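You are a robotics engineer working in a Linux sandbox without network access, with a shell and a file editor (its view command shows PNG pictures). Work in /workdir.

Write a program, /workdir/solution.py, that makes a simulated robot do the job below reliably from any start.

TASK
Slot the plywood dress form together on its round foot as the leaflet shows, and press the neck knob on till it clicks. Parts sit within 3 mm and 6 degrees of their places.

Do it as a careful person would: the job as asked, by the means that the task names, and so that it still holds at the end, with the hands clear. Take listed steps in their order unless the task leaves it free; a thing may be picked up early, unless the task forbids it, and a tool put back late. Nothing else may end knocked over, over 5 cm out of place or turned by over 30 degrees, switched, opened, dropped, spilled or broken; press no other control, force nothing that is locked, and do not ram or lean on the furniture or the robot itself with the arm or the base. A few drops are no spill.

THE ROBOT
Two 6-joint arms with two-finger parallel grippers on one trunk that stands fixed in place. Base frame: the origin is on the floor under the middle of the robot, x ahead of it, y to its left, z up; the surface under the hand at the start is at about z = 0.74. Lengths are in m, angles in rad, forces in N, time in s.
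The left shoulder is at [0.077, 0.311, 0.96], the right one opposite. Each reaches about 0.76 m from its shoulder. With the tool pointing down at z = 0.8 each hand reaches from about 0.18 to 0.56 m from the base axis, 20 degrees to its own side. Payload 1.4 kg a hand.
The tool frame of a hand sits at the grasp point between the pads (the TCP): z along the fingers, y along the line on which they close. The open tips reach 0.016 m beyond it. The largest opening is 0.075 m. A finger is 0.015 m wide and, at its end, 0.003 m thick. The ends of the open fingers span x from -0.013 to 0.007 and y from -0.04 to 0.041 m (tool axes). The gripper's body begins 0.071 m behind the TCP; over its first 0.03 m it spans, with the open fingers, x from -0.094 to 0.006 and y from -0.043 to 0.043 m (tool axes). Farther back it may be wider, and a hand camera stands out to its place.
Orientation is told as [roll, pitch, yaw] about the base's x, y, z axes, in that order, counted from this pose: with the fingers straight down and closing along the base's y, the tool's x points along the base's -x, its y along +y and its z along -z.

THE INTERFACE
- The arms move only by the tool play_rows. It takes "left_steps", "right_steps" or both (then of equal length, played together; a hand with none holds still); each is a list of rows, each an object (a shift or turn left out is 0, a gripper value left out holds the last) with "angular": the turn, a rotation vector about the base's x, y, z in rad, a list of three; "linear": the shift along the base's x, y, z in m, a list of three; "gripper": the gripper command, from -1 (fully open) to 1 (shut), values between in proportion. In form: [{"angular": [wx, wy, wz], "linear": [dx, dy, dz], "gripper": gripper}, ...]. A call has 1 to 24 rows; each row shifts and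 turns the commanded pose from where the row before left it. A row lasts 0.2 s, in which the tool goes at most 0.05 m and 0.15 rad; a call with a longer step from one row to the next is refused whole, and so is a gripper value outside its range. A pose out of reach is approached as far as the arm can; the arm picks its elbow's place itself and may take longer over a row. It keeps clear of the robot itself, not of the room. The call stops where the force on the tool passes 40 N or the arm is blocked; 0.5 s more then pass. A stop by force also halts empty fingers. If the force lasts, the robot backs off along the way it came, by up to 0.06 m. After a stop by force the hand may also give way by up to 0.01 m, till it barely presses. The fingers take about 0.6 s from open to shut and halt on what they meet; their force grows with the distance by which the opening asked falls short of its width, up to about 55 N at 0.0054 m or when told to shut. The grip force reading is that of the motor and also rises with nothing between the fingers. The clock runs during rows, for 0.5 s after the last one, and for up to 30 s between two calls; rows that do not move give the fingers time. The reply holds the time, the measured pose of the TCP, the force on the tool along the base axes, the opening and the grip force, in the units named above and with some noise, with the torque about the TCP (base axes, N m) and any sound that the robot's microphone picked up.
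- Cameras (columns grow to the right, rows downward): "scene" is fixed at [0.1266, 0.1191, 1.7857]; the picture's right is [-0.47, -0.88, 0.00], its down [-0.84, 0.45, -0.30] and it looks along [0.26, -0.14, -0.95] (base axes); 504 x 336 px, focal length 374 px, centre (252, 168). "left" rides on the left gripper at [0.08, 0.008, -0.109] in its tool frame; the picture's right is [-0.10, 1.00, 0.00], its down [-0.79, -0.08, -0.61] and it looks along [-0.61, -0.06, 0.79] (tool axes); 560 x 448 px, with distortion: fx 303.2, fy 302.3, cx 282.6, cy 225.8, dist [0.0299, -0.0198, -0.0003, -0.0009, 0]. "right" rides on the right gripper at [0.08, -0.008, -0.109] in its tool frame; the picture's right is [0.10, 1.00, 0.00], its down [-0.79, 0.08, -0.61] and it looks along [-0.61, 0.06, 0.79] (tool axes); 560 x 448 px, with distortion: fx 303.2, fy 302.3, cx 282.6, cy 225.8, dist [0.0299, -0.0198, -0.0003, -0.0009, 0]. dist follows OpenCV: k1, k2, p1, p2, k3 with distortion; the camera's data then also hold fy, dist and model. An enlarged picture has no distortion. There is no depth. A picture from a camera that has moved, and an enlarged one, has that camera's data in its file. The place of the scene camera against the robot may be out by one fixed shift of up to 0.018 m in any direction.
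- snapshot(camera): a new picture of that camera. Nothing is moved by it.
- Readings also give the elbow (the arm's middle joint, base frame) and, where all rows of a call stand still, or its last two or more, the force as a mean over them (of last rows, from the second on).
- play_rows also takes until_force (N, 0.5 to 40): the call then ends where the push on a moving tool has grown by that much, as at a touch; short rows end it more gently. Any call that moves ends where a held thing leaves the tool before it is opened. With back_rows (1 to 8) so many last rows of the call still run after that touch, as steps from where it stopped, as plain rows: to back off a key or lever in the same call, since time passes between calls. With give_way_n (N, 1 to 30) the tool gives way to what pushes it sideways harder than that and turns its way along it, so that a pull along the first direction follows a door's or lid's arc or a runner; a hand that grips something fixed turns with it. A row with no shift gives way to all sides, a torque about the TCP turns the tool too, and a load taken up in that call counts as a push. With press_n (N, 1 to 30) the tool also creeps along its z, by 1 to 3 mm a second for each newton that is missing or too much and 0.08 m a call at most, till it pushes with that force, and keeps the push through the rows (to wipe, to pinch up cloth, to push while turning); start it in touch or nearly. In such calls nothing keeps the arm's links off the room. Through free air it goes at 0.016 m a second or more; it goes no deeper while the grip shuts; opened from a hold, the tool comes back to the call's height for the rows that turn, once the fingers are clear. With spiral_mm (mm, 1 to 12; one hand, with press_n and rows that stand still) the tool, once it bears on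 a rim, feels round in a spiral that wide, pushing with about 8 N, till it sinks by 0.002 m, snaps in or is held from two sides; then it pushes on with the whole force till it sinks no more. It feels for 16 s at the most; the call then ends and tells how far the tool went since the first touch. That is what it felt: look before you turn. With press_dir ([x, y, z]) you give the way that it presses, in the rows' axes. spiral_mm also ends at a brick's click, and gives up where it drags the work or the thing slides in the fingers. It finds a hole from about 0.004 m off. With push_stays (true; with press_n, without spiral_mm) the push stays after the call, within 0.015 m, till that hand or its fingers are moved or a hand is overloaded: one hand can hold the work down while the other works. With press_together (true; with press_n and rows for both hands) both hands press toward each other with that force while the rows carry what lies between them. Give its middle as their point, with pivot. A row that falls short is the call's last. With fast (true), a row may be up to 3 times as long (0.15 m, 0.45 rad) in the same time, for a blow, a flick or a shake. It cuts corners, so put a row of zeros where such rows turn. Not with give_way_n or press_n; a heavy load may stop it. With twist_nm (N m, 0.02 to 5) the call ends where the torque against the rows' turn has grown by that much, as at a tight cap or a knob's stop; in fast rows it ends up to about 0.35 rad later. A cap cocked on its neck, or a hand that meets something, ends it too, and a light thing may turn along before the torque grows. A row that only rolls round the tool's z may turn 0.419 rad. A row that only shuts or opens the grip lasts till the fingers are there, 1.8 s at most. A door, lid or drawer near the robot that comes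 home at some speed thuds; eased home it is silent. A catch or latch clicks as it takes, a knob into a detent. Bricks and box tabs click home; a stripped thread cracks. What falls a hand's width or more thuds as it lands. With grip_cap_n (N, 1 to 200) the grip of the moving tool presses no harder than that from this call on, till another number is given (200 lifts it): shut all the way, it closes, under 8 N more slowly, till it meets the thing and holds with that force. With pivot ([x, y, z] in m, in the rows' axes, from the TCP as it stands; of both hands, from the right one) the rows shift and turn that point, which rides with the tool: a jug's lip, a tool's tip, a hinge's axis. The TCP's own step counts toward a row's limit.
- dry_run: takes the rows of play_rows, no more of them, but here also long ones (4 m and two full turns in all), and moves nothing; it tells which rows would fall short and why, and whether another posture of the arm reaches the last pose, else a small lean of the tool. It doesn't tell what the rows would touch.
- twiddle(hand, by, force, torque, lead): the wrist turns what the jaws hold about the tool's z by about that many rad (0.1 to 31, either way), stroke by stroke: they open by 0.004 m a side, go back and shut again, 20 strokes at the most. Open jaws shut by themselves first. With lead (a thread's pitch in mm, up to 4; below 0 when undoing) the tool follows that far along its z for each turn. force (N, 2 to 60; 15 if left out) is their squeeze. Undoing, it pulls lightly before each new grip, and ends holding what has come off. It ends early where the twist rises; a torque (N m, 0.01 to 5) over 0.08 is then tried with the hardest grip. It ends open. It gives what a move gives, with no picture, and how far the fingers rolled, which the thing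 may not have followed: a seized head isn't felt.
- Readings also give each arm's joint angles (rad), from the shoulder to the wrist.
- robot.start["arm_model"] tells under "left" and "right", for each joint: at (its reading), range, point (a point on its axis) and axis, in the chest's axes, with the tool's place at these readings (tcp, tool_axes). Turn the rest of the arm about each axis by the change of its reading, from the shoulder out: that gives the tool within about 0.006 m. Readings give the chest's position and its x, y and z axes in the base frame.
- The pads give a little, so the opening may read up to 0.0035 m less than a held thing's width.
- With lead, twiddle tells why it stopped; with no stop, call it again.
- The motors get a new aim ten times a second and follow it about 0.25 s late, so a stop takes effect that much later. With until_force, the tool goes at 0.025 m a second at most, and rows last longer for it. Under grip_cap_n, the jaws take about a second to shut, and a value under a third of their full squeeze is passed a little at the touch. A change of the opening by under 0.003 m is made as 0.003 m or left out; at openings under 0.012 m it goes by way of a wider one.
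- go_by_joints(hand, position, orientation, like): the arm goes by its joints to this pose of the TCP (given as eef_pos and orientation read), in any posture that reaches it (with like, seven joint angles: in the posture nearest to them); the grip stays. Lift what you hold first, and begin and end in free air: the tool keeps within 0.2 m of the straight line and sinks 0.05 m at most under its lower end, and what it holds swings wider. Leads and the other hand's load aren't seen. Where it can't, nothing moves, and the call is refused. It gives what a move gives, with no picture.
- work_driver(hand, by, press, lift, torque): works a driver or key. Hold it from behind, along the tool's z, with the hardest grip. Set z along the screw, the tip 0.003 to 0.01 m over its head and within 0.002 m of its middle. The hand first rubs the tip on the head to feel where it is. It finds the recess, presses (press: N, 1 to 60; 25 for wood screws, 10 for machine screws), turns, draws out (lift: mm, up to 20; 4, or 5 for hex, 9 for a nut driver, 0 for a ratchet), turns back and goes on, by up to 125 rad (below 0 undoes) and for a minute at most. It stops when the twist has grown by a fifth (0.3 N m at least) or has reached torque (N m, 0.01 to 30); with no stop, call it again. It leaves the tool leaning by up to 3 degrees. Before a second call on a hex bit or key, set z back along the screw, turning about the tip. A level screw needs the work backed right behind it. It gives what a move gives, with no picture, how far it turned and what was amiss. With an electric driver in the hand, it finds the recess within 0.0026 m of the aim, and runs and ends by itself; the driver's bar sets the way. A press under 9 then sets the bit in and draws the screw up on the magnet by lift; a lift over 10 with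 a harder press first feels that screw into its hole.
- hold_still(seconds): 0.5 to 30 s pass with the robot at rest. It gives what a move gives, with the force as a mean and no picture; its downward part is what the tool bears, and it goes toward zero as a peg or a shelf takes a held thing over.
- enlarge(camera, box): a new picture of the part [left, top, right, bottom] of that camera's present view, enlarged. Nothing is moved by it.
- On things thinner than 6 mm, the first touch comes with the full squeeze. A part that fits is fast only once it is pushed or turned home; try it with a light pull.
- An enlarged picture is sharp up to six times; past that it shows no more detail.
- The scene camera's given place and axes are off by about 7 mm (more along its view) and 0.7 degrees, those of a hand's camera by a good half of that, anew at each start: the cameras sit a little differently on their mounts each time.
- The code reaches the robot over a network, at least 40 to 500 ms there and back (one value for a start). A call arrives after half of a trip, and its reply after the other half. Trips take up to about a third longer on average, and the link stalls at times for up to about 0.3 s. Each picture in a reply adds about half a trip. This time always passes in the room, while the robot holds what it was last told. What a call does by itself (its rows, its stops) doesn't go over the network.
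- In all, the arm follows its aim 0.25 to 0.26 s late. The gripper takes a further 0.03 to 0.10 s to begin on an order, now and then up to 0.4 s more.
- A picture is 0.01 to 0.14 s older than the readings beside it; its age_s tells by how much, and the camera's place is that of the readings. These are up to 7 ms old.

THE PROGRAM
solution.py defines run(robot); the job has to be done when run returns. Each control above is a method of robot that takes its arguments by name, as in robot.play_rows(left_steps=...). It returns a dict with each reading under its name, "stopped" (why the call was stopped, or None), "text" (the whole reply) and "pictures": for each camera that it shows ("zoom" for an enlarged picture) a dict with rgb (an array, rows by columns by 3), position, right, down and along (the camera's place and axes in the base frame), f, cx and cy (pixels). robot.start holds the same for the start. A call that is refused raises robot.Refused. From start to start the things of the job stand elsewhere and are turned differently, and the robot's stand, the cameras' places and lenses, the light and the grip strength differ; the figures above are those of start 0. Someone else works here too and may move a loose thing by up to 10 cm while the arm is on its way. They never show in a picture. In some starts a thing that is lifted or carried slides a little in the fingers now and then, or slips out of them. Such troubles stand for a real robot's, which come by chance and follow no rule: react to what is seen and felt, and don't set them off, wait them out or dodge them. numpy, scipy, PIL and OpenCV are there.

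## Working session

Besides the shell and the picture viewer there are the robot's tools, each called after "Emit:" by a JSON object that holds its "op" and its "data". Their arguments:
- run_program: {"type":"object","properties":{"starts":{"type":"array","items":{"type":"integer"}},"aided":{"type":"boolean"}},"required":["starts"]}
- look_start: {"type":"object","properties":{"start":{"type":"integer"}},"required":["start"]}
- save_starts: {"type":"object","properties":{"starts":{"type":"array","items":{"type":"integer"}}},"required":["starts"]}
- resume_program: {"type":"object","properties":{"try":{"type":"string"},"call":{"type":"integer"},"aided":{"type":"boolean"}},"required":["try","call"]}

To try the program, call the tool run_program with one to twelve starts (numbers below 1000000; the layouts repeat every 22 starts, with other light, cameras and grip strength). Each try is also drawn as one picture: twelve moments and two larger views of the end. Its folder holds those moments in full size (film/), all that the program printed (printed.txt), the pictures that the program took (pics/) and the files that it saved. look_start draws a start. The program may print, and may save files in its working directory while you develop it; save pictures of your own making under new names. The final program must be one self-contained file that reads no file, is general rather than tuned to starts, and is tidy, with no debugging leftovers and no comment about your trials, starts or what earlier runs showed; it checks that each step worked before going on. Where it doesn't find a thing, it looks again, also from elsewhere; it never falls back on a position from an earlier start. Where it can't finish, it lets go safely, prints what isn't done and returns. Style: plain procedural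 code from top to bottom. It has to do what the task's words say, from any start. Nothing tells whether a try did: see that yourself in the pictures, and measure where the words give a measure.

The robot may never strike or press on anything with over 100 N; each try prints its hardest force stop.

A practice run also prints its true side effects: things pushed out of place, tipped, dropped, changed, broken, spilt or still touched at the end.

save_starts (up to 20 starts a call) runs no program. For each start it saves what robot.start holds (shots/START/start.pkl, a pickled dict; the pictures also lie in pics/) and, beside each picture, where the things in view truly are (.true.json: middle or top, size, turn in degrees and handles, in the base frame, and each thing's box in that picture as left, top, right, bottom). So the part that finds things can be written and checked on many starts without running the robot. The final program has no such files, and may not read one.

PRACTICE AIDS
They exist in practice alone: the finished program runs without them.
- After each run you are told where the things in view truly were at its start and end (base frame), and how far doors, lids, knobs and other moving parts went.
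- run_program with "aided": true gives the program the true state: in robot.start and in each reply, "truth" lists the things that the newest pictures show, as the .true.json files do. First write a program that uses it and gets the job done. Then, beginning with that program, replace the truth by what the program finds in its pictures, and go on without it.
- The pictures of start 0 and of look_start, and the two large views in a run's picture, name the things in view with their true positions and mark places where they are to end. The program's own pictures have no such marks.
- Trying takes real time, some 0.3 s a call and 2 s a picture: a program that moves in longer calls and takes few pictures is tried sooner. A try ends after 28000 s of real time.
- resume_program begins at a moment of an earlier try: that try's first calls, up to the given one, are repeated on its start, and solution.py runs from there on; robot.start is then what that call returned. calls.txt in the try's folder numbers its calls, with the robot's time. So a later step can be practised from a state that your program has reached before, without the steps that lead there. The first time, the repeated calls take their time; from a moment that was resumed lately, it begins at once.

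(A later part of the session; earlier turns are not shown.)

Emit:
{"op": "run_program", "data": {"starts": [91000,91001,91002,91003,91004,91005,91006,91007,91008,91009,91010,91011], "aided": false}}

```text
start 91000: the program ran to its end; ended at 1026 s after 554 calls; force stops 0; side effects: none; picture: runs/051_start91000/film.png
truly, at the start (base frame, m): weighted round foot middle [0.518, 0.025, 0.751], turned -72.0 degrees; short skirt panel middle [0.455, 0.262, 0.799], turned -91.0 degrees; tall skirt panel middle [0.61, 0.258, 0.811], turned -91.0 degrees; wide bodice panel middle [0.536, 0.31, 0.792], turned -91.0 degrees; narrow bodice panel middle [0.533, 0.209, 0.78], turned -91.0 degrees; large hoop middle [0.61, -0.215, 0.758], turned -90.0 degrees; middle hoop middle [0.47, -0.267, 0.758], turned -90.0 degrees; small hoop middle [0.5, -0.14, 0.758], turned -90.0 degrees; neck knob middle [0.554, -0.306, 0.761], turned 139.0 degrees; cardboard base middle [0.498, -0.429, 0.745], turned 100.0 degrees; dress panel board middle [0.515, 0.261, 0.75], turned -91.0 degrees; dress hoop board middle [0.54, -0.205, 0.748], turned -90.0 degrees
truly, at the end (base frame, m): weighted round foot middle [0.518, 0.026, 0.751], turned -73.0 degrees; short skirt panel middle [0.518, 0.026, 0.801], turned -163.0 degrees; tall skirt panel middle [0.518, 0.026, 0.813], turned -73.0 degrees; wide bodice panel middle [0.518, 0.027, 0.896], turned -163.0 degrees; narrow bodice panel middle [0.517, 0.03, 0.908], turned -73.0 degrees; large hoop middle [0.518, 0.025, 0.78], turned -130.0 degrees; middle hoop middle [0.518, 0.025, 0.806], turned -96.0 degrees; small hoop middle [0.518, 0.026, 0.83], turned -26.0 degrees; neck knob middle [0.518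, 0.026, 0.941], turned -157.0 degrees; cardboard base middle [0.498, -0.429, 0.745], turned 100.0 degrees; dress panel board middle [0.514, 0.261, 0.75], turned -91.0 degrees; dress hoop board middle [0.54, -0.205, 0.748], turned -90.0 degrees
done: the knob has clicked

start 91001: the program ran to its end; ended at 1001 s after 558 calls; force stops 0; side effects: none; picture: runs/051_start91001/film.png
truly, at the start (base frame, m): weighted round foot middle [0.476, 0.0, 0.751], turned -79.0 degrees; short skirt panel middle [0.457, 0.272, 0.799], turned -88.0 degrees; tall skirt panel middle [0.612, 0.277, 0.811], turned -88.0 degrees; wide bodice panel middle [0.536, 0.325, 0.792], turned -88.0 degrees; narrow bodice panel middle [0.539, 0.223, 0.78], turned -88.0 degrees; large hoop middle [0.616, -0.223, 0.758], turned -90.0 degrees; middle hoop middle [0.476, -0.274, 0.758], turned -90.0 degrees; small hoop middle [0.507, -0.147, 0.758], turned -90.0 degrees; neck knob middle [0.571, -0.312, 0.761], turned -125.0 degrees; cardboard base middle [0.503, -0.433, 0.745], turned 79.0 degrees; dress panel board middle [0.517, 0.274, 0.75], turned -88.0 degrees; dress hoop board middle [0.546, -0.212, 0.748], turned -90.0 degrees
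truly, at the end (base frame, m): weighted round foot middle [0.476, 0.0, 0.751], turned -79.0 degrees; short skirt panel middle [0.477, 0.001, 0.801], turned -169.0 degrees; tall skirt panel middle [0.476, 0.001, 0.813], turned -79.0 degrees; wide bodice panel middle [0.477, 0.001, 0.896], turned -169.0 degrees; narrow bodice panel middle [0.476, 0.004, 0.908], turned -78.0 degrees; large hoop middle [0.476, 0.0, 0.78], turned -13.0 degrees; middle hoop middle [0.477, 0.001, 0.806], turned 124.0 degrees; small hoop middle [0.477, 0.001, 0.83], turned -41.0 degrees; neck knob middle [0.477, 0.001, 0.942], turned -66.0 degrees; cardboard base middle [0.503, -0.433, 0.745], turned 79.0 degrees; dress panel board middle [0.517, 0.274, 0.75], turned -88.0 degrees; dress hoop board middle [0.546, -0.212, 0.748], turned -90.0 degrees
setback: the knob is not where it was
done: the knob has clicked

start 91002: the program ran to its end; ended at 813 s after 581 calls; force stops 0; side effects: none; picture: runs/051_start91002/film.png
truly, at the start (base frame, m): weighted round foot middle [0.531, 0.041, 0.751], turned -117.0 degrees; short skirt panel middle [0.469, 0.301, 0.799], turned -100.0 degrees; tall skirt panel middle [0.622, 0.273, 0.811], turned -100.0 degrees; wide bodice panel middle [0.557, 0.336, 0.792], turned -100.0 degrees; narrow bodice panel middle [0.539, 0.236, 0.78], turned -100.0 degrees; large hoop middle [0.605, -0.212, 0.758], turned -89.0 degrees; middle hoop middle [0.466, -0.266, 0.758], turned -89.0 degrees; small hoop middle [0.494, -0.139, 0.758], turned -89.0 degrees; neck knob middle [0.362, -0.289, 0.753], turned -15.0 degrees; dress hoop board middle [0.535, -0.203, 0.748], turned -89.0 degrees; dress panel board middle [0.528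, 0.29, 0.75], turned -100.0 degrees
truly, at the end (base frame, m): weighted round foot middle [0.534, 0.038, 0.751], turned -71.0 degrees; short skirt panel middle [0.534, 0.038, 0.801], turned -71.0 degrees; tall skirt panel middle [0.534, 0.038, 0.813], turned -161.0 degrees; wide bodice panel middle [0.534, 0.038, 0.896], turned -71.0 degrees; narrow bodice panel middle [0.537, 0.039, 0.908], turned -161.0 degrees; large hoop middle [0.534, 0.038, 0.78], turned -43.0 degrees; middle hoop middle [0.534, 0.038, 0.806], turned -43.0 degrees; small hoop middle [0.534, 0.038, 0.83], turned -34.0 degrees; neck knob middle [0.533, 0.038, 0.941], turned 114.0 degrees; dress panel board middle [0.528, 0.29, 0.75], turned -100.0 degrees; dress hoop board middle [0.535, -0.203, 0.748], turned -89.0 degrees; cardboard base middle [0.622, -0.46, 0.745], turned 95.0 degrees
done: the knob has clicked

start 91003: the program ran to its end; ended at 649 s after 452 calls; force stops 0; side effects: none; picture: runs/051_start91003/film.png
truly, at the start (base frame, m): weighted round foot middle [0.47, 0.026, 0.751], turned 142.0 degrees; short skirt panel middle [0.454, 0.255, 0.799], turned -91.0 degrees; tall skirt panel middle [0.609, 0.252, 0.811], turned -91.0 degrees; wide bodice panel middle [0.535, 0.304, 0.792], turned -91.0 degrees; narrow bodice panel middle [0.533, 0.202, 0.78], turned -91.0 degrees; large hoop middle [0.61, -0.215, 0.758], turned -90.0 degrees; middle hoop middle [0.47, -0.267, 0.758], turned -90.0 degrees; small hoop middle [0.5, -0.14, 0.758], turned -90.0 degrees; neck knob middle [0.588, -0.327, 0.761], turned -84.0 degrees; dress hoop board middle [0.54, -0.205, 0.748], turned -90.0 degrees; dress panel board middle [0.514, 0.254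, 0.75], turned -91.0 degrees; cardboard base middle [0.584, -0.457, 0.745], turned 74.0 degrees
truly, at the end (base frame, m): weighted round foot middle [0.472, 0.026, 0.751], turned 120.0 degrees; short skirt panel middle [0.472, 0.026, 0.801], turned -150.0 degrees; tall skirt panel middle [0.472, 0.026, 0.813], turned -60.0 degrees; wide bodice panel middle [0.472, 0.026, 0.896], turned -150.0 degrees; narrow bodice panel middle [0.471, 0.029, 0.908], turned -60.0 degrees; large hoop middle [0.472, 0.026, 0.78], turned -7.0 degrees; middle hoop middle [0.472, 0.025, 0.806], turned -100.0 degrees; small hoop middle [0.473, 0.026, 0.83], turned -12.0 degrees; neck knob middle [0.473, 0.026, 0.941], turned -2.0 degrees; dress panel board middle [0.514, 0.254, 0.75], turned -91.0 degrees; cardboard base middle [0.584, -0.457, 0.745], turned 74.0 degrees; dress hoop board middle [0.54, -0.205, 0.748], turned -90.0 degrees
done: the knob has clicked

start 91004: the program ran to its end; ended at 762 s after 466 calls; force stops 0; side effects: none; picture: runs/051_start91004/film.png
truly, at the start (base frame, m): weighted round foot middle [0.541, 0.037, 0.751], turned -66.0 degrees; short skirt panel middle [0.489, 0.301, 0.799], turned -92.0 degrees; tall skirt panel middle [0.644, 0.296, 0.811], turned -92.0 degrees; wide bodice panel middle [0.571, 0.348, 0.792], turned -92.0 degrees; narrow bodice panel middle [0.567, 0.247, 0.78], turned -92.0 degrees; large hoop middle [0.61, -0.215, 0.758], turned -90.0 degrees; middle hoop middle [0.47, -0.267, 0.758], turned -90.0 degrees; small hoop middle [0.5, -0.14, 0.758], turned -90.0 degrees; neck knob middle [0.413, -0.135, 0.761], turned 79.0 degrees; dress hoop board middle [0.54, -0.205, 0.748], turned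 -90.0 degrees; cardboard base middle [0.48, -0.423, 0.745], turned 89.0 degrees; dress panel board middle [0.549, 0.299, 0.75], turned -92.0 degrees
truly, at the end (base frame, m): weighted round foot middle [0.542, 0.037, 0.751], turned -66.0 degrees; short skirt panel middle [0.542, 0.037, 0.801], turned -156.0 degrees; tall skirt panel middle [0.542, 0.037, 0.813], turned -66.0 degrees; wide bodice panel middle [0.542, 0.037, 0.896], turned -156.0 degrees; narrow bodice panel middle [0.541, 0.04, 0.908], turned -66.0 degrees; large hoop middle [0.541, 0.037, 0.78], turned -18.0 degrees; middle hoop middle [0.541, 0.037, 0.806], turned -29.0 degrees; small hoop middle [0.542, 0.037, 0.83], turned -44.0 degrees; neck knob middle [0.542, 0.037, 0.942], turned 159.0 degrees; cardboard base middle [0.48, -0.423, 0.745], turned 89.0 degrees; dress panel board middle [0.549, 0.299, 0.75], turned -92.0 degrees; dress hoop board middle [0.54, -0.205, 0.748], turned -90.0 degrees
done: the knob has clicked

start 91005: the program ran to its end; ended at 891 s after 522 calls; force stops 0; side effects: none; picture: runs/051_start91005/film.png
truly, at the start (base frame, m): weighted round foot middle [0.498, 0.033, 0.751], turned -30.0 degrees; short skirt panel middle [0.474, 0.296, 0.799], turned -95.0 degrees; tall skirt panel middle [0.629, 0.283, 0.811], turned -95.0 degrees; wide bodice panel middle [0.558, 0.339, 0.792], turned -95.0 degrees; narrow bodice panel middle [0.55, 0.238, 0.78], turned -95.0 degrees; large hoop middle [0.61, -0.215, 0.758], turned -90.0 degrees; middle hoop middle [0.47, -0.267, 0.758], turned -90.0 degrees; small hoop middle [0.5, -0.14, 0.758], turned -90.0 degrees; neck knob middle [0.327, -0.117, 0.753], turned -85.0 degrees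; dress hoop board middle [0.54, -0.205, 0.748], turned -90.0 degrees; dress panel board middle [0.534, 0.291, 0.75], turned -95.0 degrees
truly, at the end (base frame, m): weighted round foot middle [0.499, 0.03, 0.751], turned -4.0 degrees; short skirt panel middle [0.499, 0.03, 0.801], turned -94.0 degrees; tall skirt panel middle [0.499, 0.03, 0.813], turned 176.0 degrees; wide bodice panel middle [0.499, 0.03, 0.896], turned -94.0 degrees; narrow bodice panel middle [0.502, 0.03, 0.908], turned 177.0 degrees; large hoop middle [0.5, 0.03, 0.78], turned -66.0 degrees; middle hoop middle [0.499, 0.03, 0.806], turned 37.0 degrees; small hoop middle [0.5, 0.031, 0.83], turned -36.0 degrees; neck knob middle [0.499, 0.031, 0.941], turned -129.0 degrees; dress panel board middle [0.533, 0.291, 0.75], turned -95.0 degrees; cardboard base middle [0.576, -0.457, 0.745], turned 61.0 degrees; dress hoop board middle [0.54, -0.205, 0.748], turned -90.0 degrees
done: the knob has clicked

start 91006: the program ran to its end; ended at 879 s after 503 calls; force stops 0; side effects: none; picture: runs/051_start91006/film.png
truly, at the start (base frame, m): weighted round foot middle [0.516, 0.042, 0.751], turned 130.0 degrees; short skirt panel middle [0.476, 0.292, 0.799], turned -90.0 degrees; tall skirt panel middle [0.631, 0.292, 0.811], turned -90.0 degrees; wide bodice panel middle [0.556, 0.342, 0.792], turned -90.0 degrees; narrow bodice panel middle [0.556, 0.241, 0.78], turned -90.0 degrees; large hoop middle [0.61, -0.22, 0.758], turned -92.0 degrees; middle hoop middle [0.468, -0.267, 0.758], turned -92.0 degrees; small hoop middle [0.502, -0.141, 0.758], turned -92.0 degrees; neck knob middle [0.361, -0.235, 0.753], turned -76.0 degrees; dress panel board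 middle [0.536, 0.292, 0.75], turned -90.0 degrees; dress hoop board middle [0.54, -0.207, 0.748], turned -92.0 degrees
truly, at the end (base frame, m): weighted round foot middle [0.517, 0.042, 0.751], turned 120.0 degrees; short skirt panel middle [0.518, 0.042, 0.801], turned -150.0 degrees; tall skirt panel middle [0.518, 0.042, 0.813], turned -60.0 degrees; wide bodice panel middle [0.518, 0.042, 0.896], turned -150.0 degrees; narrow bodice panel middle [0.516, 0.045, 0.908], turned -60.0 degrees; large hoop middle [0.518, 0.042, 0.78], turned -108.0 degrees; middle hoop middle [0.517, 0.043, 0.806], turned -31.0 degrees; small hoop middle [0.518, 0.043, 0.83], turned -38.0 degrees; neck knob middle [0.518, 0.042, 0.941], turned 145.0 degrees; cardboard base middle [0.549, -0.461, 0.745], turned 77.0 degrees; dress panel board middle [0.535, 0.292, 0.75], turned -90.0 degrees; dress hoop board middle [0.54, -0.207, 0.748], turned -92.0 degrees
done: the knob has clicked

start 91007: the program ran to its end; ended at 883 s after 500 calls; force stops 0; side effects: none; picture: runs/051_start91007/film.png
truly, at the start (base frame, m): weighted round foot middle [0.468, 0.153, 0.751], turned -106.0 degrees; short skirt panel middle [0.485, 0.387, 0.799], turned -91.0 degrees; tall skirt panel middle [0.64, 0.383, 0.811], turned -91.0 degrees; wide bodice panel middle [0.566, 0.435, 0.792], turned -91.0 degrees; narrow bodice panel middle [0.563, 0.334, 0.78], turned -91.0 degrees; large hoop middle [0.61, -0.115, 0.758], turned -90.0 degrees; middle hoop middle [0.47, -0.167, 0.758], turned -90.0 degrees; small hoop middle [0.5, -0.04, 0.758], turned -90.0 degrees; neck knob middle [0.408, -0.055, 0.761], turned 2.0 degrees; cardboard base middle [0.618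, -0.344, 0.745], turned 103.0 degrees; dress panel board middle [0.545, 0.386, 0.75], turned -91.0 degrees; dress hoop board middle [0.54, -0.105, 0.748], turned -90.0 degrees
truly, at the end (base frame, m): weighted round foot middle [0.469, 0.154, 0.751], turned -88.0 degrees; short skirt panel middle [0.469, 0.154, 0.801], turned -87.0 degrees; tall skirt panel middle [0.469, 0.154, 0.813], turned -177.0 degrees; wide bodice panel middle [0.469, 0.154, 0.896], turned -87.0 degrees; narrow bodice panel middle [0.473, 0.154, 0.908], turned -177.0 degrees; large hoop middle [0.47, 0.153, 0.78], turned -60.0 degrees; middle hoop middle [0.47, 0.154, 0.806], turned -145.0 degrees; small hoop middle [0.47, 0.153, 0.83], turned -130.0 degrees; neck knob middle [0.469, 0.154, 0.941], turned 41.0 degrees; dress panel board middle [0.545, 0.386, 0.75], turned -91.0 degrees; cardboard base middle [0.618, -0.344, 0.745], turned 103.0 degrees
done: the knob has clicked

start 91008: the program ran to its end; ended at 798 s after 486 calls; force stops 0; side effects: none; picture: runs/051_start91008/film.png
truly, at the start (base frame, m): weighted round foot middle [0.47, 0.014, 0.751], turned 9.0 degrees; short skirt panel middle [0.454, 0.269, 0.799], turned -92.0 degrees; tall skirt panel middle [0.609, 0.263, 0.811], turned -92.0 degrees; wide bodice panel middle [0.536, 0.316, 0.792], turned -92.0 degrees; narrow bodice panel middle [0.532, 0.215, 0.78], turned -92.0 degrees; large hoop middle [0.61, -0.215, 0.758], turned -90.0 degrees; middle hoop middle [0.47, -0.267, 0.758], turned -90.0 degrees; small hoop middle [0.5, -0.14, 0.758], turned -90.0 degrees; neck knob middle [0.405, -0.114, 0.761], turned 19.0 degrees; dress hoop board middle [0.54, -0.205, 0.748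], turned -90.0 degrees; dress panel board middle [0.514, 0.267, 0.75], turned -92.0 degrees
truly, at the end (base frame, m): weighted round foot middle [0.47, 0.014, 0.751], turned 9.0 degrees; short skirt panel middle [0.47, 0.013, 0.801], turned -81.0 degrees; tall skirt panel middle [0.47, 0.013, 0.813], turned -171.0 degrees; wide bodice panel middle [0.469, 0.013, 0.896], turned -81.0 degrees; narrow bodice panel middle [0.473, 0.014, 0.908], turned -171.0 degrees; large hoop middle [0.471, 0.013, 0.78], turned -61.0 degrees; middle hoop middle [0.47, 0.014, 0.806], turned -103.0 degrees; small hoop middle [0.47, 0.014, 0.83], turned -24.0 degrees; neck knob middle [0.469, 0.014, 0.941], turned 42.0 degrees; dress panel board middle [0.514, 0.267, 0.75], turned -92.0 degrees; dress hoop board middle [0.54, -0.205, 0.748], turned -90.0 degrees; cardboard base middle [0.621, -0.436, 0.745], turned 95.0 degrees
done: the knob has clicked

start 91009: the program ran to its end; ended at 910 s after 548 calls; force stops 0; side effects: none; picture: runs/051_start91009/film.png
truly, at the start (base frame, m): weighted round foot middle [0.522, 0.036, 0.751], turned -94.0 degrees; short skirt panel middle [0.471, 0.279, 0.799], turned -91.0 degrees; tall skirt panel middle [0.626, 0.277, 0.811], turned -91.0 degrees; wide bodice panel middle [0.552, 0.328, 0.792], turned -91.0 degrees; narrow bodice panel middle [0.55, 0.226, 0.78], turned -91.0 degrees; large hoop middle [0.61, -0.215, 0.758], turned -90.0 degrees; middle hoop middle [0.47, -0.267, 0.758], turned -90.0 degrees; small hoop middle [0.5, -0.14, 0.758], turned -90.0 degrees; neck knob middle [0.52, -0.081, 0.761], turned -91.0 degrees; dress hoop board middle [0.54, -0.205, 0.748], turned -90.0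 degrees; dress panel board middle [0.531, 0.278, 0.75], turned -91.0 degrees
truly, at the end (base frame, m): weighted round foot middle [0.522, 0.035, 0.751], turned -84.0 degrees; short skirt panel middle [0.522, 0.034, 0.801], turned -84.0 degrees; tall skirt panel middle [0.523, 0.035, 0.813], turned -174.0 degrees; wide bodice panel middle [0.523, 0.034, 0.896], turned -84.0 degrees; narrow bodice panel middle [0.527, 0.034, 0.908], turned -174.0 degrees; large hoop middle [0.522, 0.035, 0.78], turned -66.0 degrees; middle hoop middle [0.522, 0.035, 0.806], turned -47.0 degrees; small hoop middle [0.523, 0.035, 0.83], turned -36.0 degrees; neck knob middle [0.523, 0.034, 0.941], turned -22.0 degrees; cardboard base middle [0.566, -0.461, 0.745], turned 90.0 degrees; dress panel board middle [0.531, 0.278, 0.75], turned -91.0 degrees; dress hoop board middle [0.54, -0.205, 0.748], turned -90.0 degrees
setback: the knob is not where it was
done: the knob has clicked

start 91010: the program ran to its end; ended at 5474 s after 3341 calls; force stops 0; side effects: none; picture: runs/051_start91010/film.png
truly, at the start (base frame, m): weighted round foot middle [0.576, 0.028, 0.751], turned -31.0 degrees; short skirt panel middle [0.469, 0.255, 0.799], turned -90.0 degrees; tall skirt panel middle [0.624, 0.256, 0.811], turned -90.0 degrees; wide bodice panel middle [0.548, 0.305, 0.792], turned -90.0 degrees; narrow bodice panel middle [0.549, 0.204, 0.78], turned -90.0 degrees; large hoop middle [0.61, -0.215, 0.758], turned -90.0 degrees; middle hoop middle [0.47, -0.267, 0.758], turned -90.0 degrees; small hoop middle [0.5, -0.14, 0.758], turned -90.0 degrees; neck knob middle [0.411, -0.115, 0.761], turned -156.0 degrees; dress hoop board middle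 [0.54, -0.205, 0.748], turned -90.0 degrees; dress panel board middle [0.529, 0.255, 0.75], turned -90.0 degrees; cardboard base middle [0.54, -0.424, 0.745], turned 94.0 degrees
truly, at the end (base frame, m): weighted round foot middle [0.577, 0.026, 0.751], turned -74.0 degrees; short skirt panel middle [0.577, 0.026, 0.801], turned -164.0 degrees; tall skirt panel middle [0.577, 0.027, 0.813], turned -75.0 degrees; wide bodice panel middle [0.548, 0.305, 0.792], turned -90.0 degrees; narrow bodice panel middle [0.549, 0.204, 0.78], turned -90.0 degrees; large hoop middle [0.589, 0.021, 0.804], turned -28.0 degrees; middle hoop middle [0.47, -0.267, 0.758], turned -90.0 degrees; small hoop middle [0.5, -0.14, 0.758], turned -90.0 degrees; neck knob middle [0.411, -0.115, 0.761], turned -156.0 degrees; cardboard base middle [0.54, -0.424, 0.745], turned 94.0 degrees; dress panel board middle [0.529, 0.255, 0.75], turned -90.0 degrees; dress hoop board middle [0.54, -0.205, 0.748], turned -90.0 degrees
setback: the large hoop slipped out of the fingers
setback: the large hoop cannot be found
setback: the large hoop cannot be found
setback: the right hand was held up
setback: the large hoop cannot be found
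setback: the large hoop cannot be found
setback: the large hoop cannot be found
setback: the large hoop cannot be found
setback: the large hoop cannot be found
setback: the large hoop cannot be found
setback: the large hoop cannot be found
setback: the large hoop cannot be found
setback: the large hoop cannot be found
setback: the large hoop cannot be found
setback: the large hoop cannot be found
setback: the large hoop cannot be found
setback: the large hoop cannot be found
setback: the large hoop cannot be found
setback: the large hoop cannot be found
not done: not in its seat: large hoop, middle hoop, small hoop, wide bodice, narrow bodice, knob
not done: the knob has not clicked

start 91011: the program ran to its end; ended at 1005 s after 632 calls; force stops 0; side effects: none; picture: runs/051_start91011/film.png
truly, at the start (base frame, m): weighted round foot middle [0.586, 0.057, 0.751], turned 4.0 degrees; short skirt panel middle [0.445, 0.296, 0.799], turned -90.0 degrees; tall skirt panel middle [0.6, 0.295, 0.811], turned -90.0 degrees; wide bodice panel middle [0.526, 0.345, 0.792], turned -90.0 degrees; narrow bodice panel middle [0.525, 0.244, 0.78], turned -90.0 degrees; large hoop middle [0.61, -0.215, 0.758], turned -90.0 degrees; middle hoop middle [0.47, -0.267, 0.758], turned -90.0 degrees; small hoop middle [0.5, -0.14, 0.758], turned -90.0 degrees; neck knob middle [0.386, -0.134, 0.757], turned 8.0 degrees; cardboard base middle [0.562, -0.449, 0.745], turned 102.0 degrees; dress panel board middle [0.505, 0.295, 0.75], turned -90.0 degrees; dress hoop board middle [0.54, -0.205, 0.748], turned -90.0 degrees
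truly, at the end (base frame, m): weighted round foot middle [0.587, 0.055, 0.751], turned 18.0 degrees; short skirt panel middle [0.587, 0.056, 0.801], turned -72.0 degrees; tall skirt panel middle [0.587, 0.056, 0.813], turned -162.0 degrees; wide bodice panel middle [0.587, 0.055, 0.896], turned -72.0 degrees; narrow bodice panel middle [0.591, 0.056, 0.908], turned -162.0 degrees; large hoop middle [0.587, 0.057, 0.78], turned -44.0 degrees; middle hoop middle [0.587, 0.056, 0.806], turned -32.0 degrees; small hoop middle [0.587, 0.055, 0.83], turned -102.0 degrees; neck knob middle [0.588, 0.056, 0.942], turned -169.0 degrees; dress panel board middle [0.505, 0.295, 0.75], turned -90.0 degrees; cardboard base middle [0.562, -0.449, 0.745], turned 102.0 degrees; dress hoop board middle [0.54, -0.205, 0.748], turned -90.0 degrees
setback: the tall skirt would not go into its seat
setback: the knob is not where it was
done: the knob has clicked
```

```bash
cd /workdir; ls runs | tail -15; ls runs/051_start91010; ls runs/051_start91010/pics | wc -l; cat runs/051_start91010/printed.txt; md5sum solution.py; wc -l dev/src/*
```

```text
050_start81009
050_start81010
050_start81011
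051_start91000
051_start91001
051_start91002
051_start91003
051_start91004
051_start91005
051_start91006
051_start91007
051_start91008
051_start91009
051_start91010
051_start91011
calls.txt
film
film.png
pics
printed.txt
solution.py
2212
setback: the large hoop slipped out of the fingers
setback: the large hoop cannot be found
setback: the large hoop cannot be found
setback: the right hand was held up
setback: the large hoop cannot be found
setback: the large hoop cannot be found
setback: the large hoop cannot be found
setback: the large hoop cannot be found
setback: the large hoop cannot be found
setback: the large hoop cannot be found
setback: the large hoop cannot be found
setback: the large hoop cannot be found
setback: the large hoop cannot be found
setback: the large hoop cannot be found
setback: the large hoop cannot be found
setback: the large hoop cannot be found
setback: the large hoop cannot be found
setback: the large hoop cannot be found
setback: the large hoop cannot be found
not done: not in its seat: large hoop, middle hoop, small hoop, wide bodice, narrow bodice, knob
not done: the knob has not clicked
e5c2aa3a4fe394e799cda39a02612884  solution.py
   94 dev/src/a_geometry.py
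  149 dev/src/b_shapes.py
  107 dev/src/c_arm.py
  168 dev/src/d_world.py
  302 dev/src/e_vision.py
  250 dev/src/f_motion.py
  268 dev/src/g_finding.py
  219 dev/src/h_grips.py
  275 dev/src/i_handling.py
  195 dev/src/j_task.py
 2027 total
```

View /workdir/runs/051_start91010/film.png

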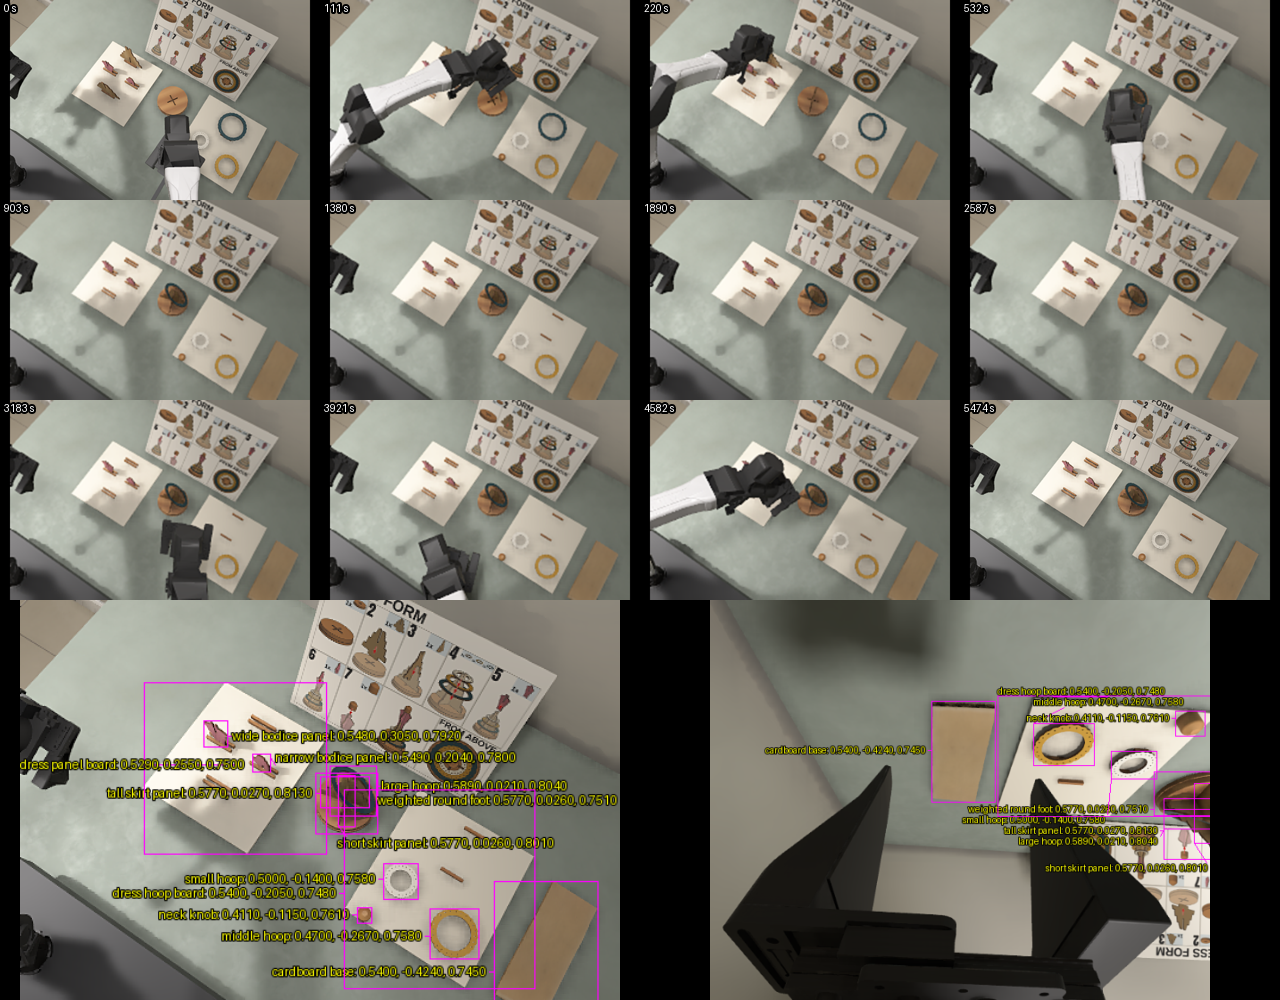

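```bash
cd /workdir; cat dev/src/g_finding.py
```

```text
# ---------------------------------------------------------------- finding things

# Spots that together show the table in front of the robot, and those beside it to which a thing may roll.
SPOTS = [np.array([x, y, TABLE + 0.02]) for x in (0.54, 0.38) for y in (0.05, 0.3, -0.2, -0.42)]
OUTSKIRTS = [np.array([x, y, TABLE + 0.02]) for x in (0.5, 0.3) for y in (0.55, -0.6)]


def rests(name, disorder):
    """The ways a thing may lie: as it was laid out (disorder 0), fallen flat (1) or leaning anyhow (2).

    Each is its axes, the height of what it lies on, its leeway in degrees and mm, and whether it stands in its rail.
    """
    yaws = [turn(Z, angle) for angle in range(0, 360, 15)]
    if name == 'foot':
        return [(R, 0, 0.05, 0.3, False) for R in yaws[:6]]
    if name in BOARDS:
        return [(turn(Z, angle), 0, 0.05, 0.3, False) for angle in range(0, 180, 10)]
    if name == 'knob':
        tipped = [R @ turn(Y, tilt) for tilt in (90, 138) for R in yaws] + [R @ turn(Y, 22) for R in yaws[::3]]
        return [(R, 4, 8, 5, False) for R in [np.eye(3), turn(Y, 180)] + tipped]
    if name in HOOPS:
        leaning = [(R @ turn(X, tilt), 4, 8, 8, False) for R in yaws for tilt in (20, 40, 60, 80)]
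        return ([(np.eye(3), 16, 0.3, 0.5, False)], [(np.eye(3), 8, 8, 8, False)], leaning)[disorder]
    faces = [np.eye(3), turn(Z, 180)][:1 + (name == 'narrow bodice')]
    racked = [(R @ F, 8, 1, 0.5, True) for R in yaws[:12] for F in faces]
    flat = [(R @ turn(X, 90) @ F, 5, 10, 8, False) for R in yaws for F in faces]
    leaning = [(R @ turn(X, tilt) @ turn(Y, roll) @ F, 4, 10, 8, False)
               for R in yaws for tilt in (5, 35, 62) for roll in range(0, 360, 20) for F in faces]
    return (racked, flat, leaning)[disorder]


def best_places(view, into, name, ways, grid, step):
    """For each way of lying, the place over the table where colour and outline fit best; the best ones first."""
    colour, found = likeness(view, SHAPES[name]['colour']), []
    for axes, floor, lean, rise, racked in ways if len(grid) else ():
        centre = grid.mean(0)
        T = lying(name, axes, centre + Z * (TABLE + floor * MM))
        edges, skin = facing(name, into @ T, racked)
        if len(skin) < 5:
            continue
        shifts = ((grid - centre) @ into[:3, :3].T)[:, None].astype(np.float32)
        probes = apply(into @ T, thinned(skin, 13)[:, :3]).astype(np.float32)
        hues = look_up(colour, project(view, probes + shifts)).mean(1)
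        keep, edges = np.nonzero(hues > 0.4)[0], thinned(edges, 70)
        if len(keep):
            blur = max(1.5, 0.7 * step * view['f'] / (into @ T)[2, 3])
            marks = np.minimum(hues[keep], 0.8) * nearness(view, apply(into @ T, edges[:, :3]) + shifts[keep],
                                                           edge_normals(into @ T, edges, shifts[keep])[1], blur)
            found.append((marks.max(), shifted(T, grid[keep[marks.argmax()]] - centre), lean, rise, racked))
    found.sort(key=lambda entry: -entry[0])
    return [entry[1:] for entry in found if entry[0] > 0.3]


def guesses_on_table(world, view, name, disorder=0):
    """Likely poses of a thing on the table, each with its leeway."""
    into, step = inverse(where(world, view['camera'])), max(0.0025, radius_of(name) / 10)
    grid = np.mgrid[0.2:0.71:step, -0.75:0.72:step, 0:1].reshape(3, -1).T
    for other in things(world):
        distance = np.linalg.norm((grid - middle(world, other))[:, :2], axis=1)
        if other in BOARDS.get(name, ()):
            grid = grid[distance < 0.13]
        elif other != name and other not in BOARDS:
            grid = grid[distance > 0.4 * radius_of(other)]
    spots = apply(into, grid + Z * (TABLE + 0.014))
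    reach = 2 * int(0.5 * radius_of(name) * view['f'] / np.median(np.abs(spots[:, 2]))) + 9
    colour = cv2.dilate(likeness(view, SHAPES[name]['colour']), np.ones((reach, reach)))
    grid = grid[in_picture(view, spots, -20) & (look_up(colour, project(view, spots)) > 0.6)]
    if name == 'knob':
        grid = grid[in_sight(view, apply(into, grid + Z * (TABLE + 0.018)), screens(world, view['camera'], name))]
        for board, stands in world['stands'].items():
            for solid in stands:
                grid = grid[outline_distance(solid, apply(inverse(where(world, board)), grid)) > 0.004]
    return best_places(view, into, name, rests(name, disorder), grid, step)


def guesses_on_form(world, view, name):
    """Poses in and above a part's seat, each with its leeway; a hoop may also hang aslant."""
    seats = seats_for(world, name)[:2 if name in ('short skirt', 'narrow bodice') else 1]
    guesses = [(shifted(seat, Z * height), 2 + 5 * (height > 0), 2 + 6 * (height > 0), False)
               for seat in seats for height in np.arange(0, hover_of(name), 0.015)]
    if name in HOOPS:
        grid = np.mgrid[-0.04:0.04:0.004, -0.04:0.04:0.004, 0.02:0.12:0.004].reshape(3, -1).T
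        into, axis = inverse(where(world, view['camera'])), seats[0][:3, 3] * [1, 1, 0]
        guesses += best_places(view, into, name, rests(name, 2), grid + axis, 0.004)[:16]
    return guesses


def find_in(world, view, name, guesses, least_share, least_mark):
    """Try guesses of a thing's pose against a view and take in the best; true if it was there."""
    camera, matches = view['camera'], []
    into, others = inverse(where(world, camera)), screens(world, camera, name)
    for T, lean, rise, racked in guesses:
        centre, play = apply(T, middle_of(name)), 1.5 + radius_of(name) / 12 / MM
        match = measure(view, name, into @ T, about(T, centre, (lean + 2.5, lean + 2.5, 8, play, play, rise + 4)),
                        racked, others)
        mark = match['support'] * min(1, match['colour'] / 0.7)
        if mark > least_mark and match['share'] > least_share and match['skin'] > 10:
            matches.append((mark, match, T, about(T, centre, (lean, lean, 30, 50, 50, rise)), racked))
    if not matches:
        return False
    _, match, T, covariance, racked = max(matches, key=lambda entry: entry[0])
    put(world, name, T, None, covariance)
    absorb(world, camera, name, match['pose'], match['noise'])
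    (world['racked'].add if racked else world['racked'].discard)(name)
    return True


def find(world, view, name, disorder=0):
    """Search the table in a view for a thing; how the small knob lies is told from an enlarged picture."""
    guesses, tried = guesses_on_table(world, view, name, disorder), []
    if name != 'knob':
        return find_in(world, view, name, guesses[:4 + 4 * disorder], 0.5 if name in BOARDS else 0.65,
                       0.8 if disorder else 0.7)
    for spot in (apply(guess[0], middle_of(name)) for guess in guesses):
        if len(tried) < 3 and all(np.linalg.norm(spot - other) > 0.02 for other in tried):
            tried.append(spot)
            close = take_view(world, view['camera'].split()[0], star(spot, 0.035))
            if find_in(world, close, name, guesses_on_table(world, close, name)[:12], 0.75, 0.8):
                return True
    return False


def form(world):
    return ['foot', *world['seated']]


def find_form(world, view, stood):
    """Search a view for the foot with all that sits on it, around where it stood; true if most of it was there."""
    camera, guesses = view['camera'], []
    grid = np.mgrid[-0.12:0.121:0.004, -0.12:0.121:0.004, 0:1].reshape(3, -1).T
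    shifts = (grid @ where(world, camera)[:3, :3])[:, None]
    for angle in range(-90, 90, 10):
        world['local']['foot'], marks = swivel(stood[:3, 3], angle) @ stood, -abs(angle) / 3000
        for name in form(world):
            T = relative(world, camera, name)[0]
            edges = thinned(visible(view, name, T, False, screens(world, camera, name))[0], 50)
            if len(edges):
                near = nearness(view, apply(T, edges[:, :3]) + shifts, edge_normals(T, edges, shifts)[1], 3)
                marks = marks + near / len(form(world))
        guesses.append((np.max(marks), shifted(where(world, 'foot'), grid[np.argmax(marks)])))
    for _, T in sorted(guesses, key=lambda guess: -guess[0])[:3]:
        put(world, 'foot', T, None, about(T, T[:3, 3], (0.05, 0.05, 5, 5, 5, 0.5)))
        if sum(observe(world, view, name) for name in form(world)) > 0.6 * len(form(world)):
            return True
    world['local']['foot'] = stood
    return False


def forget(world, name):
    world['last_seen'][name] = middle(world, name)
    del world['local'][name]


def view_spot(world, source, spot, radius):
    """A view of the table round a spot, from above."""
    if source in HANDS:
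        go_home(world, [other_hand(source)])
        face_spot(world, source, spot, 0.18 + radius, 50, [azimuth(source, spot) / 2])
    view = take_view(world, source, spot + np.r_[np.c_[circle(radius, 12), np.zeros(12)], [(X + Z) * radius * 0.65]])
    for name in things(world):
        observe(world, view, name)
    return view


def free_hands(world, spot):
    """The hands that hold nothing, the nearer one to a spot first."""
    return sorted((hand for hand in HANDS if not held_by(world, hand)), key=lambda hand: -HANDS[hand] * spot[1])


def likely_spot(world, name):
    """Where a thing was last seen, else amid the things that belong with it."""
    fellows = next((parts for board, parts in BOARDS.items() if name in (board, *parts)), ())
    spots = [middle(world, each) for each in fellows if each in things(world) and each not in world['seated']]
    return world['last_seen'].get(name, np.mean(spots or SPOTS[:1], axis=0))


def table_views(world, near, radius):
    """Views round a spot and then all over the table, with every camera and never twice from the same standpoint."""
    near = np.clip(near, (0.34, -0.5, 0), (0.62, 0.5, TABLE + 0.02))
    for choice, wider in ((0, 0), (-1, 0.05)):
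        for spot in [near] + sorted(SPOTS + OUTSKIRTS, key=lambda spot: np.linalg.norm(spot - near)):
            spot = spot + RANDOM.normal(0, (0.015, 0.03, 0)) * (1 if spot is not near else 0.4)
            for source in (free_hands(world, spot)[choice * (abs(spot[1]) < 0.25)], 'scene'):
                yield view_spot(world, source, spot, radius + wider)


def find_on_table(world, name, count=None):
    """Search so many views for a thing, starting where it is likely to be; true if it was found."""
    views = islice(table_views(world, likely_spot(world, name), max(0.13, radius_of(name))), count)
    disorders = range(name in HOOPS and name in world['last_seen'], 3 if name in PANELS + HOOPS else 1)
    return any(find(world, view, name, disorder) for view in views for disorder in disorders)


def survey(world):
    """Look over the table with both hands' cameras, look again for what is missing, and note what the parts rest on."""
    go_home(world)
    order = ('foot', 'tall skirt', 'short skirt', 'wide bodice', 'narrow bodice', *HOOPS, *BOARDS, 'knob')
    for spot in SPOTS:
        missing = [name for name in order if name not in things(world)]
        if set(missing) <= set(BOARDS):
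            break
        view = view_spot(world, free_hands(world, spot)[0], spot, 0.18)
        for name in missing:
            if name not in BOARDS or len(set(BOARDS[name]) & set(things(world))) > 1:
                find(world, view, name)
    for name in order:
        if name not in things(world):
            find_on_table(world, name, 2 if name in BOARDS else 8)
    for board, height in zip(BOARDS, (12, 8)):
        loops = [loop + relative(world, board, name)[0][:2, 3] / MM for name in BOARDS[board]
                 if {board, name} <= set(things(world)) for loop in STANDS[name]]
        world['stands'][board] = [slab(loops, 0, height)] if loops else []


def search(world, name):
    """Look for a lost thing on the form, if it was lost there, and then on the table."""
    last = likely_spot(world, name)
    if name in SEATS and np.linalg.norm((last - middle(world, 'foot'))[:2]) < 0.08:
        for hand in free_hands(world, last):
            spot = seat_of(world, name)[:3, 3] + Z * hover_of(name) / 2
            go_home(world, [other_hand(hand)])
            face_spot(world, hand, spot, 0.3, 30, [azimuth(hand, spot)])
            view = take_view(world, hand, star(spot, 0.1))
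            for each in form(world):
                observe(world, view, each)
            if find_in(world, view, name, guesses_on_form(world, view, name), 0.35, 0.7):
                return
    if not find_on_table(world, name):
        raise Setback(f'the {name} cannot be found')


def search_form(world):
    """Find the foot anew after it was moved."""
    stood = where(world, 'foot')
    world['last_seen']['foot'] = stood[:3, 3]
    if not world['seated']:
        return search(world, 'foot')
    for hand in free_hands(world, stood[:3, 3]):
        spot = stood[:3, 3] + Z * 0.05
        go_home(world, [other_hand(hand)])
        face_spot(world, hand, spot, 0.42, 45, [azimuth(hand, spot)])
        if find_form(world, take_view(world, hand, star(spot, 0.18)), stood):
            return
    raise Setback('the form cannot be found')


def free_spots(world, hand, radius):
    """Bare spots of the table in front of a hand, the roomiest and handiest first."""
    spots = np.mgrid[0.35:0.52:0.04, -0.3:0.31:0.04, TABLE:1].reshape(3, -1).T
    view = view_spot(world, 'scene', spots.mean(0), 0.32)
    seen = apply(inverse(where(world, 'scene')), spots)
    bare = look_up(view['distances'].min(0), project(view, seen)) * seen[:, 2] / view['f']
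    solids = surroundings(world, hand)[0]
    room = np.min([solid_distance(solid, apply(into, spots)) for into, solid, _, _ in solids], axis=0)
    marks = np.minimum(room, radius + 0.07) + np.minimum(bare, radius + 0.02)
    return spots[np.argsort(np.abs(spots[:, 1] - 0.1 * HANDS[hand]) / 10 - marks)]


def wake_up(world):
    """Note each camera's lens and calibrate those on the hands."""
    for source in ('scene', *HANDS):
        picture = world['robot'].start['pictures'][source]
        world['lens'][source] = dict(f=picture['f'], centre=np.array([picture['cx'], picture['cy']]),
                                     size=np.array(picture['rgb'].shape[1::-1]), white=white_of(picture))
        if source in HANDS and not calibrate_camera(world, source, picture):
            print(f'the {source} camera could not be calibrated')
```

```bash
cd /workdir; cat dev/src/j_task.py
```

```text
# ---------------------------------------------------------------- the job

def pick_to_lay_down(world, name):
    """Pick a part up with a grip by which it can be laid down better, if need be with a spare one."""
    taking = ways_to_move(world, name, where(world, name))
    if not taking and has_fallen(world, name):
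        return push(world, name)
    if not taking:
        raise Setback(f'there is no way to take the {name}')
    way = max(taking, key=lambda way: taking[way][0] - abs(abs(way[2][0]) - 90) / 100 + whim(world) * RANDOM.random())
    pick(world, way[1], name, taking[way][1], way[0])


def lay_down_load(world):
    for hand in HANDS:
        if held_by(world, hand):
            set_down(world, hand, held_by(world, hand))


def ready_knob(world):
    """While the table is still open, lay the knob so that it can be taken safely beside the finished form."""
    for goes_left in (3, 2, 1, 0):
        lay_down_load(world)
        for name in ('foot', 'knob'):
            if name not in things(world):
                search(world, name)
        go_home(world)
        built = built_up_to(world, 'knob')
        seating = ways_to_seat(built, 'knob', seats_for(built, 'knob'), PITCHES)
        if not goes_left or prospect(built, 'knob', where(world, 'knob'), seating) > 0.4:
            return
        pick_to_lay_down(world, 'knob')


def fetch(world, name):
    """Pick a part up, if possible with a grip that serves at its seat."""
    go_home(world)
    if name in PANELS and world['seated']:
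        turn_form(world)
    taking = ways_to_take(world, name, PITCHES)
    seating = ways_to_seat(world, name, seats_for(world, name), {key[0] for _, key in taking})
    way, mark = best_way(taking, seating, whim(world))
    if mark < 0.15:
        return pick_to_lay_down(world, name)
    pick(world, way[0], name, taking[way][1], HOLDS[name][2])


def fit(world, hand, name):
    """Seat the part that a hand holds; where its grip does not allow that or it keeps failing, lay it down."""
    go_home(world)
    seats, around, balls = seats_for(world, name), surroundings(world, hand), holding_balls(name)
    marks = [ease(world, hand, around, balls, tool_for(world, hand, name, T), hover_of(name)) for T in seats]
    world['goes'] += 1
    if max(marks) < 0.1 or world['width'] != HOLDS[name][2] or world['goes'] % 3 == 0:
        return set_down(world, hand, name)
    bring(world, hand, name, seats[np.argmax(marks)])
    lower(world, hand, name)
    let_go(world, hand, name, SEATS[name][0], SEATS[name][3][0] * MM if name in HOOPS else 0.04)
    if not watch(world, hand, name) or not sits(world, name):
        attach(world, name, None)
        raise Setback(f'the {name} did not stay in its seat')
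    world['seated'].append(name)


def sits(world, name):
    _, height, aside, angle = misfit(world, name)
    return height < (3.5 if name == 'knob' and not world['clicked'] else 2) and aside < 2.5 and angle < 4


def inspect(world, aside=0):
    """Look at the form with each free hand, so many degrees aside from its shoulder; returns what was seen."""
    seen, spot = set(), middle(world, 'foot') + Z * 0.08
    for hand in free_hands(world, spot):
        go_home(world, [other_hand(hand)])
        face_spot(world, hand, spot, 0.34, 25, [azimuth(hand, spot) + aside * HANDS[hand]])
        seen |= look(world, hand, form(world))
    return seen


def draw_back(world):
    """Take each hand off whatever it was at."""
    for hand in HANDS:
        slacken(world, hand)
        name = held_by(world, hand)
        if name:
            set_fingers(world, hand, 0)
            lift_clear(world, hand, name, 0)
            loosen(world, name, (5, 5, 5, 3, 3, 3))
            look(world, hand, [name])
        elif clearance(surroundings(world, hand), hand_balls(world, hand), where(world, hand)) < 0.02:
            set_fingers(world, hand, world['reply'][hand + '_opening'] + 0.006)
            rise(world, hand, 0.04)


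def look_again(world, name):
    """Look at a loose part; forget its place if it is not there, or if it keeps going wrong."""
    if name in things(world) and not world['parent'][name]:
        spot = middle(world, name)
        hand = free_hands(world, spot)[0]
        go_home(world, [other_hand(hand)])
        face_spot(world, hand, spot, 0.3, 40, [azimuth(hand, spot) / 2])
        if name not in look(world, hand, [name], form(world)) or whim(world) > 0.25:
            forget(world, name)


def form_is_gone(world, seen):
    return len(seen) < len(form(world)) / 2 or 'foot' not in seen and len(seen) < 2


def recover(world, name):
    """Draw the hands back, and find out anew where the part and the form are; a fallen part may cover the form."""
    draw_back(world)
    if 'foot' not in things(world):
        return
    look_again(world, name)
    seen, top = inspect(world), form(world)[-1]
    if form_is_gone(world, seen) and name not in things(world) and find_on_table(world, name, 3):
        seen = inspect(world)
    if form_is_gone(world, seen):
        search_form(world)
    elif top != 'foot' and len(free_hands(world, Z)) == 2 and not (top in seen and sits(world, top)):
        attach(world, world['seated'].pop(), None)
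        look_again(world, top)


def advance(world, name):
    """Do the next thing that brings a part nearer to its seat."""
    if 'foot' not in things(world):
        search(world, 'foot')
    elif name not in things(world):
        search(world, name)
    elif name in world['seated']:
        press_knob(world)
    elif world['parent'][name] in HANDS:
        fit(world, world['parent'][name], name)
    elif sits(world, name):
        attach(world, name, SEATS[name][0])
        world['seated'].append(name)
    else:
        fetch(world, name)


def last_look(world, seen):
    """Note what is seen of the form, from further sides as long as a part is unseen or seems out of its seat."""
    for aside in (0, 35, -35):
        seen |= inspect(world, aside)
        if all(name in seen and sits(world, name) for name in world['seated']):
            return


def report(world):
    """Have a last look at the form and say what is not done."""
    seen = set()
    if world['seated']:
        attempt(world, last_look, seen)
    unfitted = [name for name in SEATS if name not in world['seated'] or name in seen and not sits(world, name)]
    unseen = [name for name in world['seated'] if name not in seen]
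    for what, names in (('not done: not in its seat', unfitted), ('not confirmed by the last look', unseen)):
        if names:
            print(f'{what}: {", ".join(names)}')
    print('done: the knob has clicked' if world['clicked'] else 'not done: the knob has not clicked')


def attempt(world, step, *arguments):
    """Run a step; true if it went through."""
    try:
        step(world, *arguments)
        return True
    except (Setback, world['robot'].Refused, ValueError) as setback:
        print(f'setback: {setback}')
        world['setbacks'].append(len(world['seated']))
        return False


def run(robot):
    world = new_world(robot)
    wake_up(world)
    attempt(world, survey)
    for _ in range(4):
        if attempt(world, ready_knob):
            break
        attempt(world, recover, 'knob')
    attempt(world, lay_down_load)
    for _ in range(80):
        name = next((name for name in SEATS if name not in world['seated']), 'knob')
        if world['clicked'] or len(world['setbacks']) > 18:
            break
        if not attempt(world, advance, name):
            attempt(world, recover, name)
    for _ in range(3):
        if attempt(world, lay_down_load):
            break
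        attempt(world, draw_back)
    report(world)
    attempt(world, go_home)
```

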